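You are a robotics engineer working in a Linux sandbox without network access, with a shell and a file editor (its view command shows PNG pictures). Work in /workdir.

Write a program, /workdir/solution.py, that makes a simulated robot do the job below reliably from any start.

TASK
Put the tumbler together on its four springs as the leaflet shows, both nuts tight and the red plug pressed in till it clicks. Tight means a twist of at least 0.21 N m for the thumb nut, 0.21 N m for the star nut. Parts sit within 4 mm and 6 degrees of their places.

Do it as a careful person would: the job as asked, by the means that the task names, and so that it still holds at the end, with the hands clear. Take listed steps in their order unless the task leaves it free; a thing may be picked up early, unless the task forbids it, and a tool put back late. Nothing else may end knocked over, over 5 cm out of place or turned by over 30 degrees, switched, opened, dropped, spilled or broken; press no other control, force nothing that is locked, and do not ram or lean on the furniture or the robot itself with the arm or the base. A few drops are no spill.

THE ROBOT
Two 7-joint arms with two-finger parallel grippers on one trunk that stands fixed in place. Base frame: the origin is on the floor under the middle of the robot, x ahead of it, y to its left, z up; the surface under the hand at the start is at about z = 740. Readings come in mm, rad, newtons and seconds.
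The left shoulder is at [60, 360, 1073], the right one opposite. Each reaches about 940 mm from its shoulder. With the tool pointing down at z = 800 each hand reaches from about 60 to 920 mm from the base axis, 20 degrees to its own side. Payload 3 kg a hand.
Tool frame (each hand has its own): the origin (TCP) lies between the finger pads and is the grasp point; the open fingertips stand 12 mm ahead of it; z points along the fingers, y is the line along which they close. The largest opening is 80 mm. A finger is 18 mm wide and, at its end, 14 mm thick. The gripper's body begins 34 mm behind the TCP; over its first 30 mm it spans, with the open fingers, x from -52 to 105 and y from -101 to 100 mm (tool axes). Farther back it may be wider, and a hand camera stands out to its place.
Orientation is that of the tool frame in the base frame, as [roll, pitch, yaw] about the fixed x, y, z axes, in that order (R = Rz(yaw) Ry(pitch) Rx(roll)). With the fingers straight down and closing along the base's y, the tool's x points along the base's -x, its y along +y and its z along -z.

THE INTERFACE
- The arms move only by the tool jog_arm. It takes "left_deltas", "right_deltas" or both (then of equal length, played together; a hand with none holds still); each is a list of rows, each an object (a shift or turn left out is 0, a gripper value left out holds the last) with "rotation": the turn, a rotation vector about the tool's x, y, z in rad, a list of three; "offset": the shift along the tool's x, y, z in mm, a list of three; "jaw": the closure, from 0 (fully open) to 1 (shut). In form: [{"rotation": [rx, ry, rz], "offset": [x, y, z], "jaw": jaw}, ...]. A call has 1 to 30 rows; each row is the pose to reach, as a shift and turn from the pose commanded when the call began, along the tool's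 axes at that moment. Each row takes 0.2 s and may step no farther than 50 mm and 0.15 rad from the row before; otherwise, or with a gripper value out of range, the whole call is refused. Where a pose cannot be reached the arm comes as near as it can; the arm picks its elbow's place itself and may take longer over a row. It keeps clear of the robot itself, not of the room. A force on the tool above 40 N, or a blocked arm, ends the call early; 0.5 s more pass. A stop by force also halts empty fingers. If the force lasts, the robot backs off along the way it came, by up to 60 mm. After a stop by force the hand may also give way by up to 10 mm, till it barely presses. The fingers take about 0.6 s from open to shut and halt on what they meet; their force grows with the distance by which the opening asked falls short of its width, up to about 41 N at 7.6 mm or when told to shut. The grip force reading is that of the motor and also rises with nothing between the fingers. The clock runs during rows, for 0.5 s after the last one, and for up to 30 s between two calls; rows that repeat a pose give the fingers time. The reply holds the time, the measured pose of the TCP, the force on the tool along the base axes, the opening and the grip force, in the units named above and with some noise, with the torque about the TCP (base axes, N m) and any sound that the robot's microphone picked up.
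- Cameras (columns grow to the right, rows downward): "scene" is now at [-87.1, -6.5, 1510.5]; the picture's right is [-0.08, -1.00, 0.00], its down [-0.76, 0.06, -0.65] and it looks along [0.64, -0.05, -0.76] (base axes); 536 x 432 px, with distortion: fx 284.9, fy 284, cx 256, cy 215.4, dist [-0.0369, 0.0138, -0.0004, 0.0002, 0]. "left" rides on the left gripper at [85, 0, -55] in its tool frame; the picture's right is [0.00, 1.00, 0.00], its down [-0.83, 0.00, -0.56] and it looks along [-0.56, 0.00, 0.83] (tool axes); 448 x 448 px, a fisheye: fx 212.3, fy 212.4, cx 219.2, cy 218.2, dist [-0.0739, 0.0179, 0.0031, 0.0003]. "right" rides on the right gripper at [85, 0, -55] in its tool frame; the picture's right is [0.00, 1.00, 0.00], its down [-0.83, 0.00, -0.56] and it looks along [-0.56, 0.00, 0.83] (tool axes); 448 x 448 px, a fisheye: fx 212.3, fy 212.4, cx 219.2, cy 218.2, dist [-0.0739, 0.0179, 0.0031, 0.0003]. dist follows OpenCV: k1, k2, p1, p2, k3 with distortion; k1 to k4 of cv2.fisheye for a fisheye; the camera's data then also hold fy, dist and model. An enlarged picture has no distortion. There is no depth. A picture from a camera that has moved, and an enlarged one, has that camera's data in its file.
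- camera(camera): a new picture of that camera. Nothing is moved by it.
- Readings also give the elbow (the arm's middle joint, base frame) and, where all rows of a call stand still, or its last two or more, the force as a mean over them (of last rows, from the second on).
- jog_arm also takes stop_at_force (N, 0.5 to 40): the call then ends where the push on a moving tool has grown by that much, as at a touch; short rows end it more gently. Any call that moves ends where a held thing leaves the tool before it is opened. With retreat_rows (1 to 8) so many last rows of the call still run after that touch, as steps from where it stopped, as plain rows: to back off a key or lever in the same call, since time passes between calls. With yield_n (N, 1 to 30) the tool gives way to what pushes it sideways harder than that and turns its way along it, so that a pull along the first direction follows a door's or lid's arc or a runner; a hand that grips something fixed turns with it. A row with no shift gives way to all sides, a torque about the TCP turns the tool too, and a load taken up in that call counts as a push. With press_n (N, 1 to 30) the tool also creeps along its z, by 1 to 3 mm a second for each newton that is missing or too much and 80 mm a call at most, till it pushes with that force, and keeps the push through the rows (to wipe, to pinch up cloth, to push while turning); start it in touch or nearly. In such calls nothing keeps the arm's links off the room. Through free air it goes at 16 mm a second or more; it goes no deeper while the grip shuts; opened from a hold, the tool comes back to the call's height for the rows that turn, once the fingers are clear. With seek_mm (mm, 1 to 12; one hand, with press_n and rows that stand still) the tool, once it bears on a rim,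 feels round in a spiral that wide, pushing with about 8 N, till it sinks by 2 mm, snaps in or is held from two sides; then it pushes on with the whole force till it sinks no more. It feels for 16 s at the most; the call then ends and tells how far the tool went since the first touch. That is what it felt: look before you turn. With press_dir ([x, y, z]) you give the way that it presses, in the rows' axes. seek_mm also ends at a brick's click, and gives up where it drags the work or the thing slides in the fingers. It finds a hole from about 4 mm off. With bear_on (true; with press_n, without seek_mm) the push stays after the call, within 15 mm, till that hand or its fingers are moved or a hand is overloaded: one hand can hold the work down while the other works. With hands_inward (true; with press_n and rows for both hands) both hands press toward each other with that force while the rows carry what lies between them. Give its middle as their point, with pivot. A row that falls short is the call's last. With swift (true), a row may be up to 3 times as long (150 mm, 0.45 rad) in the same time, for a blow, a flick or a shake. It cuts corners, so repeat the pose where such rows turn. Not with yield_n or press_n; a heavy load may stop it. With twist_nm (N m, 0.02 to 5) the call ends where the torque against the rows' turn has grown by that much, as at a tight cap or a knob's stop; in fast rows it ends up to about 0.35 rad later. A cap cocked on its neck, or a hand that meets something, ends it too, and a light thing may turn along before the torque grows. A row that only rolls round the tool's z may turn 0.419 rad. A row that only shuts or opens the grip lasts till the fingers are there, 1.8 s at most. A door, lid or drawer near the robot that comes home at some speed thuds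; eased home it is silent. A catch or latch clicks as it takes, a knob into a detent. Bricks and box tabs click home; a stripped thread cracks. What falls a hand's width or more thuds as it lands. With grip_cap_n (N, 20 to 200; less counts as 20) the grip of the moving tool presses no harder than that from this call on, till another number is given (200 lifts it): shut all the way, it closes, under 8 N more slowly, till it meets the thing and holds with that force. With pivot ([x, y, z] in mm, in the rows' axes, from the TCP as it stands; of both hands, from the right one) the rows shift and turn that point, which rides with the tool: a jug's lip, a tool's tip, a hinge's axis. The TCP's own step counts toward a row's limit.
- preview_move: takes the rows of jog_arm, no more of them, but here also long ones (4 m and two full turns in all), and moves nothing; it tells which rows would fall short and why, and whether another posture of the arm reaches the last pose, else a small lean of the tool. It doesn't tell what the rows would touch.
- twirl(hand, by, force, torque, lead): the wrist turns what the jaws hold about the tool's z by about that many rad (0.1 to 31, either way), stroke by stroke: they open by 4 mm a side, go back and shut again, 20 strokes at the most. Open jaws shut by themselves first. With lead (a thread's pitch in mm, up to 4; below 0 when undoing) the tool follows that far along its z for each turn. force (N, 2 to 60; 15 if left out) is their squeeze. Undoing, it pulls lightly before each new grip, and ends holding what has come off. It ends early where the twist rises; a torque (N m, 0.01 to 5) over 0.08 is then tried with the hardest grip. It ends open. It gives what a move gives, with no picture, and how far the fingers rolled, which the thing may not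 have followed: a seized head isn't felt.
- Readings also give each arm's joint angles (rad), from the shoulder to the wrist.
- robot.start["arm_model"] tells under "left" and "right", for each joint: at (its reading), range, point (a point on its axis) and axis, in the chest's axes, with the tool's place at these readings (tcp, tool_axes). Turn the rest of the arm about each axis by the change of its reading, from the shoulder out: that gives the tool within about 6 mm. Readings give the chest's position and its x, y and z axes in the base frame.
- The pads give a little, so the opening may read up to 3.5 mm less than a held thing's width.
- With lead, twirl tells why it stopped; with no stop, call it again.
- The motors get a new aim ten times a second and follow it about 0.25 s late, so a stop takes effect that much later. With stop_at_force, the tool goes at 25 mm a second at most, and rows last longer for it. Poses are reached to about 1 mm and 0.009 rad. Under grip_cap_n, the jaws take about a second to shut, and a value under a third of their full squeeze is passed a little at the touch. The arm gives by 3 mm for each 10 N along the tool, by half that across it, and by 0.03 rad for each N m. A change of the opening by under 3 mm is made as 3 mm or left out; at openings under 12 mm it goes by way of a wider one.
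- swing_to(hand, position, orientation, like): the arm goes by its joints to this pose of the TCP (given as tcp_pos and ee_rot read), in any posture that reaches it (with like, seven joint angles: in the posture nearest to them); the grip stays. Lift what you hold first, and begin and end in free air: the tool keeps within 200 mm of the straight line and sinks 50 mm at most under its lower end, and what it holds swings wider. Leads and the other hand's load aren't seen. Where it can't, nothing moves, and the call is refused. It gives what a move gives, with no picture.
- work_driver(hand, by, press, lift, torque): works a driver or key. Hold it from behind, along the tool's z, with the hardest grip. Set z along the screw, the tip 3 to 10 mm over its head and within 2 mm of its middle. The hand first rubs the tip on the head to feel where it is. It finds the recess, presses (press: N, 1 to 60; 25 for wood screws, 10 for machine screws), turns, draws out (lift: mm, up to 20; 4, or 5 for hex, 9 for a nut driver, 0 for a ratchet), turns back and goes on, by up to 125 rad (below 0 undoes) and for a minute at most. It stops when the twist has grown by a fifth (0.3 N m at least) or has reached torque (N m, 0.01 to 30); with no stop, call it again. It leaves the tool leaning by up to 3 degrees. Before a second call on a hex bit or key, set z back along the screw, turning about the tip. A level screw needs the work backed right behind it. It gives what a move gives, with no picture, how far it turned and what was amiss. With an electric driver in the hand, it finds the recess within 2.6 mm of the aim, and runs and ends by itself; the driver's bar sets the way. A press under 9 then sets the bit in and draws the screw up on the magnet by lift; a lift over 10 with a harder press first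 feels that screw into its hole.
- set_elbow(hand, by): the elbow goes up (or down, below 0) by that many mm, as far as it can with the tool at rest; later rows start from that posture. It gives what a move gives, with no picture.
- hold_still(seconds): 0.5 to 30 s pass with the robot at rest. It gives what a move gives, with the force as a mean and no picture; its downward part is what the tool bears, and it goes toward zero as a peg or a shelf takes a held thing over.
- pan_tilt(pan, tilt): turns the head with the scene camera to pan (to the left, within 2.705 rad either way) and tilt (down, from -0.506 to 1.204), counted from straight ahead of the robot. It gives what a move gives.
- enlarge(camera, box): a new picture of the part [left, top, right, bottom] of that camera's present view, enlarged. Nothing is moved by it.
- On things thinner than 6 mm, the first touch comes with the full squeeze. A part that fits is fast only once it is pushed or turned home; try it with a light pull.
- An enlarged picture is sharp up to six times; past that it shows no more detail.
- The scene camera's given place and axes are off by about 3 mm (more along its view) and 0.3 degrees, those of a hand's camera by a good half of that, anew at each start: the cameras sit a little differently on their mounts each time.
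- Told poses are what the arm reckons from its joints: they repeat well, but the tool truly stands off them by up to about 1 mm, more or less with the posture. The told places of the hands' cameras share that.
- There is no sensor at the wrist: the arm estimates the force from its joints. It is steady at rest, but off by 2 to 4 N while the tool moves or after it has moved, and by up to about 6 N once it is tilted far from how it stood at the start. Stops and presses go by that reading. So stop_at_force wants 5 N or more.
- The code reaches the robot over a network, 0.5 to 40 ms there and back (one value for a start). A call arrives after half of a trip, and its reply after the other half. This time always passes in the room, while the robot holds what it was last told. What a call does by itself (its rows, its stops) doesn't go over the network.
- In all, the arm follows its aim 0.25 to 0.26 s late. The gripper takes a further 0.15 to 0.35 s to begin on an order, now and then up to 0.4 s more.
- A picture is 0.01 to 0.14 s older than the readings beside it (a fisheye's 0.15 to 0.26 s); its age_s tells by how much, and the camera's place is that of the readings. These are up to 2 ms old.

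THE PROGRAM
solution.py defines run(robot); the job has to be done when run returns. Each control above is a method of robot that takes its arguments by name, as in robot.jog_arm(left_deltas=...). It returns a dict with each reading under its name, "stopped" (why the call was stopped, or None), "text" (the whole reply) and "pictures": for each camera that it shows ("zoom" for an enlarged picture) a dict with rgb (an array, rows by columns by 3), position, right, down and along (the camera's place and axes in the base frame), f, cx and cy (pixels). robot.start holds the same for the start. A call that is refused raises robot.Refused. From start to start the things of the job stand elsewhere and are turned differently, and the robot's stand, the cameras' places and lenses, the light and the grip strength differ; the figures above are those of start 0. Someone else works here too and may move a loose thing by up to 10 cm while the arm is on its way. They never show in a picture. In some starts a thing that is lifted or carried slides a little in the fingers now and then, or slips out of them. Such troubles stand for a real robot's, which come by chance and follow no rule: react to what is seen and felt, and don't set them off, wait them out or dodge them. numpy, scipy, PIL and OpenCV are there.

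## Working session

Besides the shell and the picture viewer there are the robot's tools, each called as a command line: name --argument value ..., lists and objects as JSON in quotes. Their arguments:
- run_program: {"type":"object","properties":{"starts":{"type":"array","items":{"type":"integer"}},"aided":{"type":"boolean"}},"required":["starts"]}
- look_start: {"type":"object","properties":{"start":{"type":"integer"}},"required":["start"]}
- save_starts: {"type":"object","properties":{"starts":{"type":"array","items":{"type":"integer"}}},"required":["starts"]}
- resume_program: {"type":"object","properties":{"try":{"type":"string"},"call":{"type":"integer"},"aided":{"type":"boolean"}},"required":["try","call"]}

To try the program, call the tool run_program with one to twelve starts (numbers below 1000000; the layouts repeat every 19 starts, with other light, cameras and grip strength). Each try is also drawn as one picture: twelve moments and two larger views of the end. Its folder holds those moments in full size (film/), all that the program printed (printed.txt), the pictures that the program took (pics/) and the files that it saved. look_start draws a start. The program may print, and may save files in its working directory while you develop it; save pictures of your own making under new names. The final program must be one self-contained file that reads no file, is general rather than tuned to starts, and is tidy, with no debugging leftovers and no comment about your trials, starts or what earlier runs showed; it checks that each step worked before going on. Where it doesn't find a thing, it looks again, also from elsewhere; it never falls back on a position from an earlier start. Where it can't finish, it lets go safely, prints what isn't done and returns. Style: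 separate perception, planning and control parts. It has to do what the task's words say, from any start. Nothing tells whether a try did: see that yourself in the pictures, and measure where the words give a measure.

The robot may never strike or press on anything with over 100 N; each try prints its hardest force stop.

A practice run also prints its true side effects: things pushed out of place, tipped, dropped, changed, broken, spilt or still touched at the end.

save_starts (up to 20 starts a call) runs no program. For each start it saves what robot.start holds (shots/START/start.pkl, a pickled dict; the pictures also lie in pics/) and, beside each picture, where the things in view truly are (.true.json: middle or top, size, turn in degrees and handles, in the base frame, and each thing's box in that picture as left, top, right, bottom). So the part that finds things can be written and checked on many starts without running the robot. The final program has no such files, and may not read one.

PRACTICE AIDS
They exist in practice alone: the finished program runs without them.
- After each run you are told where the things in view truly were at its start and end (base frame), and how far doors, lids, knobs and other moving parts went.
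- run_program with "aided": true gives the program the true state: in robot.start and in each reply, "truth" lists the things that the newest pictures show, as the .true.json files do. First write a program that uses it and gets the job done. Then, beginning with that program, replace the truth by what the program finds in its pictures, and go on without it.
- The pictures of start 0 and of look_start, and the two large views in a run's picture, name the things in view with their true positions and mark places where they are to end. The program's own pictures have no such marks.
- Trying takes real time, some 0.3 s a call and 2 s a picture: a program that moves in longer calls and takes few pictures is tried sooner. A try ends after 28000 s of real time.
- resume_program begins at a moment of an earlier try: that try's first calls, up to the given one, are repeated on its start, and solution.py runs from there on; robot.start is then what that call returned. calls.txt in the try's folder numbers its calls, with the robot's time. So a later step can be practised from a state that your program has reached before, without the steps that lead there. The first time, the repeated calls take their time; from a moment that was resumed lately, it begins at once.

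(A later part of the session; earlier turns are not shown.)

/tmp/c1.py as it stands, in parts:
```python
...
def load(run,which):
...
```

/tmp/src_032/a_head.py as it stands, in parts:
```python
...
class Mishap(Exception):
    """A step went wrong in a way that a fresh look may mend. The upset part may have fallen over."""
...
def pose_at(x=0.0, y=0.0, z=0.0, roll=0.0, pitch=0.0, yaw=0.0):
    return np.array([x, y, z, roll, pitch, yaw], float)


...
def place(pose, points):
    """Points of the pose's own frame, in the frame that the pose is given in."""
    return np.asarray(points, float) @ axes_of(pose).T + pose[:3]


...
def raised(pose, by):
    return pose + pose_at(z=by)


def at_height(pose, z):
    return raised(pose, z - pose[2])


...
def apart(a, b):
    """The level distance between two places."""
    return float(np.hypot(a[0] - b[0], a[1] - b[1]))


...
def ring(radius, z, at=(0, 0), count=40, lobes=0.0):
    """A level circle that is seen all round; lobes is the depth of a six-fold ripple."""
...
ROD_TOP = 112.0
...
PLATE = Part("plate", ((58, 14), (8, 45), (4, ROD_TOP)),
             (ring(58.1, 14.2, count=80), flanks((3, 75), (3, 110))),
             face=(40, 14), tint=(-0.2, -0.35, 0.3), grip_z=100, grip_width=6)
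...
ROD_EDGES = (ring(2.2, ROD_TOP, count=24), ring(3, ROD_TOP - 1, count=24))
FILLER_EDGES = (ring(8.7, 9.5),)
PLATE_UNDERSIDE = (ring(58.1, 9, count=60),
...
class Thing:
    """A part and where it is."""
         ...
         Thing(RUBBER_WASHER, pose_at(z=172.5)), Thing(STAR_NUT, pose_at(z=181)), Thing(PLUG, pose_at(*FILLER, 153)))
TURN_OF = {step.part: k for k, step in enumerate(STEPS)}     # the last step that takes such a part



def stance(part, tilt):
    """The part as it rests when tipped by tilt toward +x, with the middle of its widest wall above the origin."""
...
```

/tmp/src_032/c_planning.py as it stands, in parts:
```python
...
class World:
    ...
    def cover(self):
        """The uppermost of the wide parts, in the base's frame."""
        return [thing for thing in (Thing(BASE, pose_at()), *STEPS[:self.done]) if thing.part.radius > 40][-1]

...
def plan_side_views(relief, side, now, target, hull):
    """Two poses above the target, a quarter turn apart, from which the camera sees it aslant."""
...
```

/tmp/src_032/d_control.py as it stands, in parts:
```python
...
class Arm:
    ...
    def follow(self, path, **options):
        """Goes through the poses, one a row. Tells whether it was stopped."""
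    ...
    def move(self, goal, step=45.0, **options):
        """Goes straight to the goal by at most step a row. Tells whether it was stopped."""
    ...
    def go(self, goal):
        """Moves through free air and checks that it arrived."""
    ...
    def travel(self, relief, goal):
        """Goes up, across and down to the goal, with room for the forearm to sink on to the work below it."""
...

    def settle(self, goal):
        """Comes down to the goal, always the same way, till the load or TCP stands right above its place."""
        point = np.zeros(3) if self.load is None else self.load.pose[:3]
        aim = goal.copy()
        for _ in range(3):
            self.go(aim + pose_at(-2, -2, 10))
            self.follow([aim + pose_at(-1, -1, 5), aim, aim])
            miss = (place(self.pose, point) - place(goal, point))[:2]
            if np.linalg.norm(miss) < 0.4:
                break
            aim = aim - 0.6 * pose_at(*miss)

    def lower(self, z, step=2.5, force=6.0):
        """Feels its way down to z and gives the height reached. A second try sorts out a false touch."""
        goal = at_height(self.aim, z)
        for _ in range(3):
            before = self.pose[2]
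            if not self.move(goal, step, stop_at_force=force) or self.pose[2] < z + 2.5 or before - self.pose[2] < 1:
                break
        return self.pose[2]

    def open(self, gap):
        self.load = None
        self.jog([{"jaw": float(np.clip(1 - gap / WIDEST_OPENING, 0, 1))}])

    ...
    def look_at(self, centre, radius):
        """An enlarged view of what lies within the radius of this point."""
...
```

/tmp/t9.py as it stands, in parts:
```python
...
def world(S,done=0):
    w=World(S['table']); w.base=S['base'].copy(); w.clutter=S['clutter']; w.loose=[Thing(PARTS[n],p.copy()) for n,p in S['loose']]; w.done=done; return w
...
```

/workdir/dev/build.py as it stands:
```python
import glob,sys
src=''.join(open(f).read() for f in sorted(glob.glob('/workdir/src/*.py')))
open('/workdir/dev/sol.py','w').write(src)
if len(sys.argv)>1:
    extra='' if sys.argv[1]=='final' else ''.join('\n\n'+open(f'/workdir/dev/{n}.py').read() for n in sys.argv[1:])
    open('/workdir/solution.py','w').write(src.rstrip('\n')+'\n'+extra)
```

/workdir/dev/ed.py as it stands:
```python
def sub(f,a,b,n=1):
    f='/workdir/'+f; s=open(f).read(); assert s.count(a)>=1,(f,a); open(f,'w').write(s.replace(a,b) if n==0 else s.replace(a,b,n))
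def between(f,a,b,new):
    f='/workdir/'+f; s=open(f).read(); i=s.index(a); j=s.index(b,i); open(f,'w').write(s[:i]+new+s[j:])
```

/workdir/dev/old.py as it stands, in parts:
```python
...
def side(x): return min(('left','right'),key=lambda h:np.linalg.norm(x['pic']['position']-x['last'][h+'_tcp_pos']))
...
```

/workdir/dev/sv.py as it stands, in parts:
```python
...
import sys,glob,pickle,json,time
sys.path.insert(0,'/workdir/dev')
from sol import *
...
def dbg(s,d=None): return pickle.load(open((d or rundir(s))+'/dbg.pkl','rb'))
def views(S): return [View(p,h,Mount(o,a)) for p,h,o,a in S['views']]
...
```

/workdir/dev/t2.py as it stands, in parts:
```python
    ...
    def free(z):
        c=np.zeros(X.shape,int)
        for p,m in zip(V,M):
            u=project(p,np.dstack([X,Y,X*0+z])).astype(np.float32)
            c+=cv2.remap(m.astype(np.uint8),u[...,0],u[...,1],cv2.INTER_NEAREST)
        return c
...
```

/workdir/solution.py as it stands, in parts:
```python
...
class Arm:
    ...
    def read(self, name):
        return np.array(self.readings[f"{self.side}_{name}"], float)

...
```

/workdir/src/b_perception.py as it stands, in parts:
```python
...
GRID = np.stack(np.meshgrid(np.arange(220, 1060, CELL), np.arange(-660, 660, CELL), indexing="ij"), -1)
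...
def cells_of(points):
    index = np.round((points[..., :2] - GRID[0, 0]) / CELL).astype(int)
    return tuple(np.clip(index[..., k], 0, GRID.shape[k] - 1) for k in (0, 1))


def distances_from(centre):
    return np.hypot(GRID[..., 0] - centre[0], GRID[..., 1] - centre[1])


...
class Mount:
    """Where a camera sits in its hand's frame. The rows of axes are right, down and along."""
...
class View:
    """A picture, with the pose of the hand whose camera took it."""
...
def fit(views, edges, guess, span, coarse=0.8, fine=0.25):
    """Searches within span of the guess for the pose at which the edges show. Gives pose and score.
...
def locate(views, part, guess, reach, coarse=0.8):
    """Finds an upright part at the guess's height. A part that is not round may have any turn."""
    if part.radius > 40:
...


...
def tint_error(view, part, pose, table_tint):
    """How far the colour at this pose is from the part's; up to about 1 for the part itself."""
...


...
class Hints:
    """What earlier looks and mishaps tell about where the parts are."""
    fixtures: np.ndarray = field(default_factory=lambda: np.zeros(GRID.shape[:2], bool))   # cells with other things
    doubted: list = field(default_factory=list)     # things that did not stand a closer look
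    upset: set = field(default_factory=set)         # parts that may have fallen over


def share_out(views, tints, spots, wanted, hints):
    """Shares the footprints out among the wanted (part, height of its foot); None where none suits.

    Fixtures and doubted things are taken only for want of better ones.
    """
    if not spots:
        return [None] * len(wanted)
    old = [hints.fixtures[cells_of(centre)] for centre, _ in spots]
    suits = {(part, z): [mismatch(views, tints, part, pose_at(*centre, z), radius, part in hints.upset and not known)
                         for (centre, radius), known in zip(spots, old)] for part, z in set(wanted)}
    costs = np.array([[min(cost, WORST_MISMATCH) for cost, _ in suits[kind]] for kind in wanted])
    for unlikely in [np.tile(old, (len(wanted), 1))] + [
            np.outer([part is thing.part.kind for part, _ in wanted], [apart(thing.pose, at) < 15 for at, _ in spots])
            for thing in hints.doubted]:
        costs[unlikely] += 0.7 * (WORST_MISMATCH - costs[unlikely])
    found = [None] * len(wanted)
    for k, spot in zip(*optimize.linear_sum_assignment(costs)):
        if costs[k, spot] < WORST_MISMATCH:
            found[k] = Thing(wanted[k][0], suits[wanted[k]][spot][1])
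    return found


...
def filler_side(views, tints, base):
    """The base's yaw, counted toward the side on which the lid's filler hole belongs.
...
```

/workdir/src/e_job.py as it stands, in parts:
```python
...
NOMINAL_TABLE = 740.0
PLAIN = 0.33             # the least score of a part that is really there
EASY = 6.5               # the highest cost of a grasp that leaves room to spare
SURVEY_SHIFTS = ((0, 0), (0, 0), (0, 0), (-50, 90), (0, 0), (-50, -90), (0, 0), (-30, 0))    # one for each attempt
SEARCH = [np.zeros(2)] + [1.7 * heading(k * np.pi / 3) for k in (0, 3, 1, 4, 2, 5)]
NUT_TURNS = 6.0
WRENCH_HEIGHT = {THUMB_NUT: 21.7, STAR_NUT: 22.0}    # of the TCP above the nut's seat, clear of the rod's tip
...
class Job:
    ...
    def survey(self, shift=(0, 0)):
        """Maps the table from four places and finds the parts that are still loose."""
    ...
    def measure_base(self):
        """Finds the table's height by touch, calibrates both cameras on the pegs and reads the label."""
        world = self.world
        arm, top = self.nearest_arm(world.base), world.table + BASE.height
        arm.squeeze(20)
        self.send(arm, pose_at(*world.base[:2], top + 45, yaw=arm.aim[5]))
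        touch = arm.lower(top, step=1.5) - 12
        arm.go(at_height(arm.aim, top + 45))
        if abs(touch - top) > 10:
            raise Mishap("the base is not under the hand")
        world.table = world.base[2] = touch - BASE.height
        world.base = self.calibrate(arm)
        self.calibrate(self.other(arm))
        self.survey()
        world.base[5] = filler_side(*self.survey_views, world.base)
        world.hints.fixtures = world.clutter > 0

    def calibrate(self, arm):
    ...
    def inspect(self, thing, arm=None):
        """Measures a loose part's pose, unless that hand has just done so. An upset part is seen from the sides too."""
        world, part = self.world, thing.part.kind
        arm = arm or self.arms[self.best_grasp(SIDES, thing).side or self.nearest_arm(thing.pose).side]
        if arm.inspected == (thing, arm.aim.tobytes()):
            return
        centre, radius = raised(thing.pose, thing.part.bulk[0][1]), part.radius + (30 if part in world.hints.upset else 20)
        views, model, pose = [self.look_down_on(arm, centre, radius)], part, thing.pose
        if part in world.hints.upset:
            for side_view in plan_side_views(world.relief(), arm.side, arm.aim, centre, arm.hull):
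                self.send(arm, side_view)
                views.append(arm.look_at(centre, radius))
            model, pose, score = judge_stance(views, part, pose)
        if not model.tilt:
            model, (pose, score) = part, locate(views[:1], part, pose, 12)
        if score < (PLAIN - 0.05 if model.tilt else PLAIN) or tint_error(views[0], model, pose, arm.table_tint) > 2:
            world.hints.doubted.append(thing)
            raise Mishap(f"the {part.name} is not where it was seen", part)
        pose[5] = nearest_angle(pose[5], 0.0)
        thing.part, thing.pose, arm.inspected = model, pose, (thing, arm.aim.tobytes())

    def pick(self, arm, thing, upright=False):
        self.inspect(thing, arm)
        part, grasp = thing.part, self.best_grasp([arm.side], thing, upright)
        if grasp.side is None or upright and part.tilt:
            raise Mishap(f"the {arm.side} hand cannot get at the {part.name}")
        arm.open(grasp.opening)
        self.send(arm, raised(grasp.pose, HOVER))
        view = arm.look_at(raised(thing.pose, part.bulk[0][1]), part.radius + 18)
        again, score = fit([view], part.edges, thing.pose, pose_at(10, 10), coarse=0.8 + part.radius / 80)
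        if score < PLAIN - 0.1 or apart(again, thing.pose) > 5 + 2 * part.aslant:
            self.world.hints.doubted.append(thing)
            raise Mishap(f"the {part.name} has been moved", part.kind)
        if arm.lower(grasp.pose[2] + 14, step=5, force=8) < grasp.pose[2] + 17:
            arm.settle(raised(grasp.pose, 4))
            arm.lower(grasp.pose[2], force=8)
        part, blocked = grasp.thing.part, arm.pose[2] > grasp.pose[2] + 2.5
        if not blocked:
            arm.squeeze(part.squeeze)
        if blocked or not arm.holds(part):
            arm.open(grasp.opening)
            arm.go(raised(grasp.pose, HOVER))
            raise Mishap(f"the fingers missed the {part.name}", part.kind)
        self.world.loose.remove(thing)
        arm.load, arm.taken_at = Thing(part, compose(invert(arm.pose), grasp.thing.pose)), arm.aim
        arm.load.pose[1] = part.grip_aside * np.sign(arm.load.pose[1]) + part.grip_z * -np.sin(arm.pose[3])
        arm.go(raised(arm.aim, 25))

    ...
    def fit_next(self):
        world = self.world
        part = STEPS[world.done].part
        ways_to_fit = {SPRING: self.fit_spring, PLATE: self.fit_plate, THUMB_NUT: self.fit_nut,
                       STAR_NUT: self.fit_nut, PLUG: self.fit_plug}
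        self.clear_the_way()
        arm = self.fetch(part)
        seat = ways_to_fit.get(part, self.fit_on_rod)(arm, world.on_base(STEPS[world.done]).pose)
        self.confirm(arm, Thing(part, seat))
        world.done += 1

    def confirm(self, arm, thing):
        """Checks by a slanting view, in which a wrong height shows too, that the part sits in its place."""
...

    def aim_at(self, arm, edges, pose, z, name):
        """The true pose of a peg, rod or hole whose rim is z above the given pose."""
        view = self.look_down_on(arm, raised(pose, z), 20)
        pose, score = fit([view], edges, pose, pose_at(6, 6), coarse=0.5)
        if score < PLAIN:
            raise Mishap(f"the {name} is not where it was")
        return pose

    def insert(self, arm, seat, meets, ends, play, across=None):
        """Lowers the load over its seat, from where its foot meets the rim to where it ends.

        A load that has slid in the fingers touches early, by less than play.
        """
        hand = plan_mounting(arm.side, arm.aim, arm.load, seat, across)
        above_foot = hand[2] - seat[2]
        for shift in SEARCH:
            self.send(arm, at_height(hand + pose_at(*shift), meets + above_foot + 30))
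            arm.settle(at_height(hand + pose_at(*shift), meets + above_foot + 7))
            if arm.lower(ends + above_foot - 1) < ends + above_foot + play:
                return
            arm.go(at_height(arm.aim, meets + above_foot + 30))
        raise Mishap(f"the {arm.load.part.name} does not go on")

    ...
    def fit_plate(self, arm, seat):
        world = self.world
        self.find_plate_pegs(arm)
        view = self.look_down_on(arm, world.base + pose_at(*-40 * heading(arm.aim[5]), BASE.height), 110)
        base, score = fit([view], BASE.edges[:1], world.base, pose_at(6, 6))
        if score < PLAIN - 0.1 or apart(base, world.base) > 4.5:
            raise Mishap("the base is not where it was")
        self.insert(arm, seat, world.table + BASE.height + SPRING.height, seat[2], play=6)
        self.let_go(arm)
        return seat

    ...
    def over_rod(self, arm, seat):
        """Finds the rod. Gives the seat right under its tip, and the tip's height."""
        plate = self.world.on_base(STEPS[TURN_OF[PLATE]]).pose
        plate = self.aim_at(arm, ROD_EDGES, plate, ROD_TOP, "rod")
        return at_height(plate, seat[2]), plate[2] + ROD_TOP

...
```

```bash
cd /workdir && cat > /tmp/e1.py <<'E'
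import sys; sys.path.insert(0,'/workdir/dev')
from ed import *
A,B,C,D,J='src/a_head.py','src/b_perception.py','src/c_planning.py','src/d_control.py','src/e_job.py'
sub(A,"such a part\n\n\n\ndef stance","such a part\n\n\ndef stance")
sub(A,"FILLER_EDGES = ","BOSS_EDGES = (ring(8, 45, count=32),)     # round the rod's foot\nFILLER_EDGES = ")
sub(B,'''    doubted: list = field''','''    barred: np.ndarray = field(default_factory=lambda: np.zeros(GRID.shape[:2], bool))     # cells not to search
    doubted: list = field''')
sub(B,'''    if not spots:
        return [None] * len(wanted)
''','''    spots = [(centre, radius) for centre, radius in spots if not hints.barred[cells_of(centre)]]
    if not spots:
        return [None] * len(wanted)
''')
sub(J,'''EASY = 6.5 ''','''FAINT = 0.2              # the least score of one that lies askew, or that a look only has to confirm
WORK_AREA = 520.0        # round the base; farther out stand racks with posts too thin to show in the map
EASY = 6.5 ''')
sub(J,'''        self.survey()
        world.base[5] = filler_side(*self.survey_views, world.base)
        world.hints.fixtures = world.clutter > 0
''','''        world.hints.barred = distances_from(world.base) > WORK_AREA
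        self.survey()
        world.base[5] = filler_side(*self.survey_views, world.base)
        world.hints.fixtures = world.clutter > 0
        world.hints.barred |= world.hints.fixtures & (distances_from(world.base) > WORK_AREA - 90)
''')
sub(J,'''        if score < (PLAIN - 0.05 if model.tilt else PLAIN) or tint_error(views[0], model, pose, arm.table_tint) > 2:
''','''        least = FAINT if model.tilt and not world.hints.fixtures[cells_of(pose)] else PLAIN
        if score < least or tint_error(views[0], model, pose, arm.table_tint) > 2:
''')
sub(J,"if score < PLAIN - 0.1 or apart(again","if score < FAINT - 0.05 * part.aslant or apart(again")
sub(J,'''        if arm.lower(grasp.pose[2] + 14, step=5, force=8) < grasp.pose[2] + 17:
            arm.settle(raised(grasp.pose, 4))
            arm.lower(grasp.pose[2], force=8)
''','''        if arm.lower(grasp.pose[2] + 14, step=5, force=8) < grasp.pose[2] + 17 and arm.settle(raised(grasp.pose, 4)):
            arm.lower(grasp.pose[2], force=8)
''')
between(J,"        self.confirm(arm, Thing(part, seat))","    def aim_at",'''        if not self.sits(arm, Thing(part, seat)):
            raise (Failure if part in WRENCH_HEIGHT else Mishap)(f"the {part.name} does not sit in its place")
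        world.done += 1

    def sits(self, arm, thing):
        """Checks by a slanting view, in which a wrong height shows too, that the part is in its place.

        Where that fails, it looks once more from another side.
        """
        part = thing.part
        centre = raised(thing.pose, part.bulk[0][1])
        for again in (False, True):
            if again:
                relief = self.world.relief(stage=self.world.done + 1)
                side_views = plan_side_views(relief, arm.side, arm.aim, centre, arm.hull)
                arm.travel(relief, max(side_views, key=lambda pose: abs(pose[5] - arm.aim[5])))
            pose, score = locate([arm.look_at(centre, part.radius + 15)], part, thing.pose, 6)
            if score >= FAINT + 0.05 and apart(pose, thing.pose) <= 4:
                return True
        return False

''')
sub(J,"if score < PLAIN - 0.1 or apart(base","if score < FAINT or apart(base")
sub(J,'''        plate = self.aim_at(arm, ROD_EDGES, plate, ROD_TOP, "rod")
''','''        edges = ROD_EDGES + BOSS_EDGES if self.world.cover().part is PLATE else ROD_EDGES
        plate = self.aim_at(arm, edges, plate, ROD_TOP, "rod")
''')
sub(J,'''        if score < PLAIN:
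            raise Mishap(f"the {name} is not where it was")''','''        if score < FAINT + 0.05:
            raise Mishap(f"the {name} is not where it was")''')
sub(J,'''            arm.settle(at_height(hand + pose_at(*shift), meets + above_foot + 7))
            if arm.lower(ends + above_foot - 1) < ends + above_foot + play:
                return
''','''            free = arm.settle(at_height(hand + pose_at(*shift), meets + above_foot + 7))
            if free and arm.lower(ends + above_foot - 1) < ends + above_foot + play:
                return
''')
between(D,"    def settle","    def lower",'''    def settle(self, goal):
        """Comes down to the goal, always the same way, till the load or TCP stands right above its place.

        Tells whether the way was free.
        """
        point = np.zeros(3) if self.load is None else self.load.pose[:3]
        aim = goal.copy()
        for _ in range(3):
            self.go(aim + pose_at(-2, -2, 10))
            stopped = self.follow([aim + pose_at(-1, -1, 5), aim, aim])
            if stopped or self.pose[2] > aim[2] + 3.5:
                self.move(raised(self.pose, 3))
                return False
            miss = (place(self.pose, point) - place(goal, point))[:2]
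            if np.linalg.norm(miss) < 0.4:
                break
            aim = aim - 0.6 * pose_at(*miss)
        return True

''')
E
python /tmp/e1.py && python dev/build.py && cat > /tmp/rod2.py <<'E'
import sys; sys.path.insert(0,'/workdir/dev')
from sv import *
for s in (38,42,46,47,48,49,52,54,55,57,59):
    D=dbg(s,f'/workdir/runs/032_start{s}')
    r=[r for r in D['recs'] if r['name']=='ROD_EDGES'][0]
    v=View(r['pic'],r['hand'],Mount(*r['mount']))
    p,sc=fit([v],ROD_EDGES+BOSS_EDGES,r['guess'],pose_at(6,6),coarse=.5)
    p2,sc2=fit([v],ROD_EDGES+BOSS_EDGES,r['guess']+pose_at(14,0),pose_at(6,6),coarse=.5)
    print(s,round(r['score'],2),round(sc,2),(p-r['pose'])[:2],'off',round(sc2,2))
E
python /tmp/rod2.py; grep -h "\. settle" runs/032*/log.txt | wc -l; python - <<'E'
import re,glob
# z of the last row of settle relative to the previous go: should be -10
import numpy as np
out=[]
for f in glob.glob('/workdir/runs/032*/log.txt'):
    prev=None
    for l in open(f):
        m=re.match(r'#(\d+)\s+\. settle\S* \w t=\d+ \[(\S+), (\S+), (\S+)\]',l)
        if m:
            z=float(m[4])
            if prev and prev-z>3: out.append(prev-z)
            prev=z
        else: prev=None
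print(np.percentile(out,[0,1,5,50,95,100]))
E
```

```text
38 0.29 0.35 [0.1  0.14] off 0.07
42 0.24 0.35 [ 0.73 -0.46] off 0.06
46 0.36 0.43 [0. 0.] off 0.06
47 0.44 0.46 [0. 0.] off 0.07
48 0.48 0.5 [0.04 0.03] off 0.07
49 0.61 0.57 [0.02 0.06] off 0.08
52 0.51 0.5 [0. 0.] off 0.08
54 0.35 0.42 [-0.04  0.  ] off 0.07
55 0.39 0.42 [-0.04 -0.04] off 0.07
57 0.38 0.43 [ 0.   -0.04] off 0.06
59 0.44 0.46 [0. 0.] off 0.06
1191
[ 8.5  8.9  9.2  9.9 10.6 11.1]
```

```bash
cd /workdir && cat > /tmp/e2.py <<'E'
import sys; sys.path.insert(0,'/workdir/dev')
from ed import *
J='src/e_job.py'
between(J,"PLAIN = 0.33","WORK_AREA =",'''PLAIN = 0.33             # the least score of a part that is really there
FAIR = 0.24              # the least score of a look that only has to confirm a place
FAINT = 0.2              # the least score of a fallen part, which may lean in any way
''')
sub(J,"score < FAINT - 0.05 * part.aslant or","score < (0.75 * FAINT if part.tilt else FAIR) or")
sub(J,"FAINT + 0.05","FAIR",0)
sub(J,"if score < FAINT or apart(base","if score < FAIR or apart(base")
E
python /tmp/e2.py && python dev/build.py debug && python -c "
import ast;ast.parse(open('solution.py').read())" && awk 'length>120{print FILENAME":"FNR": "length}' src/*.py
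```

```text
src/a_head.py:123: 122
src/a_head.py:250: 122
src/b_perception.py:347: 121
src/d_control.py:98: 125
src/e_job.py:159: 123
src/e_job.py:245: 123
src/e_job.py:385: 123
```

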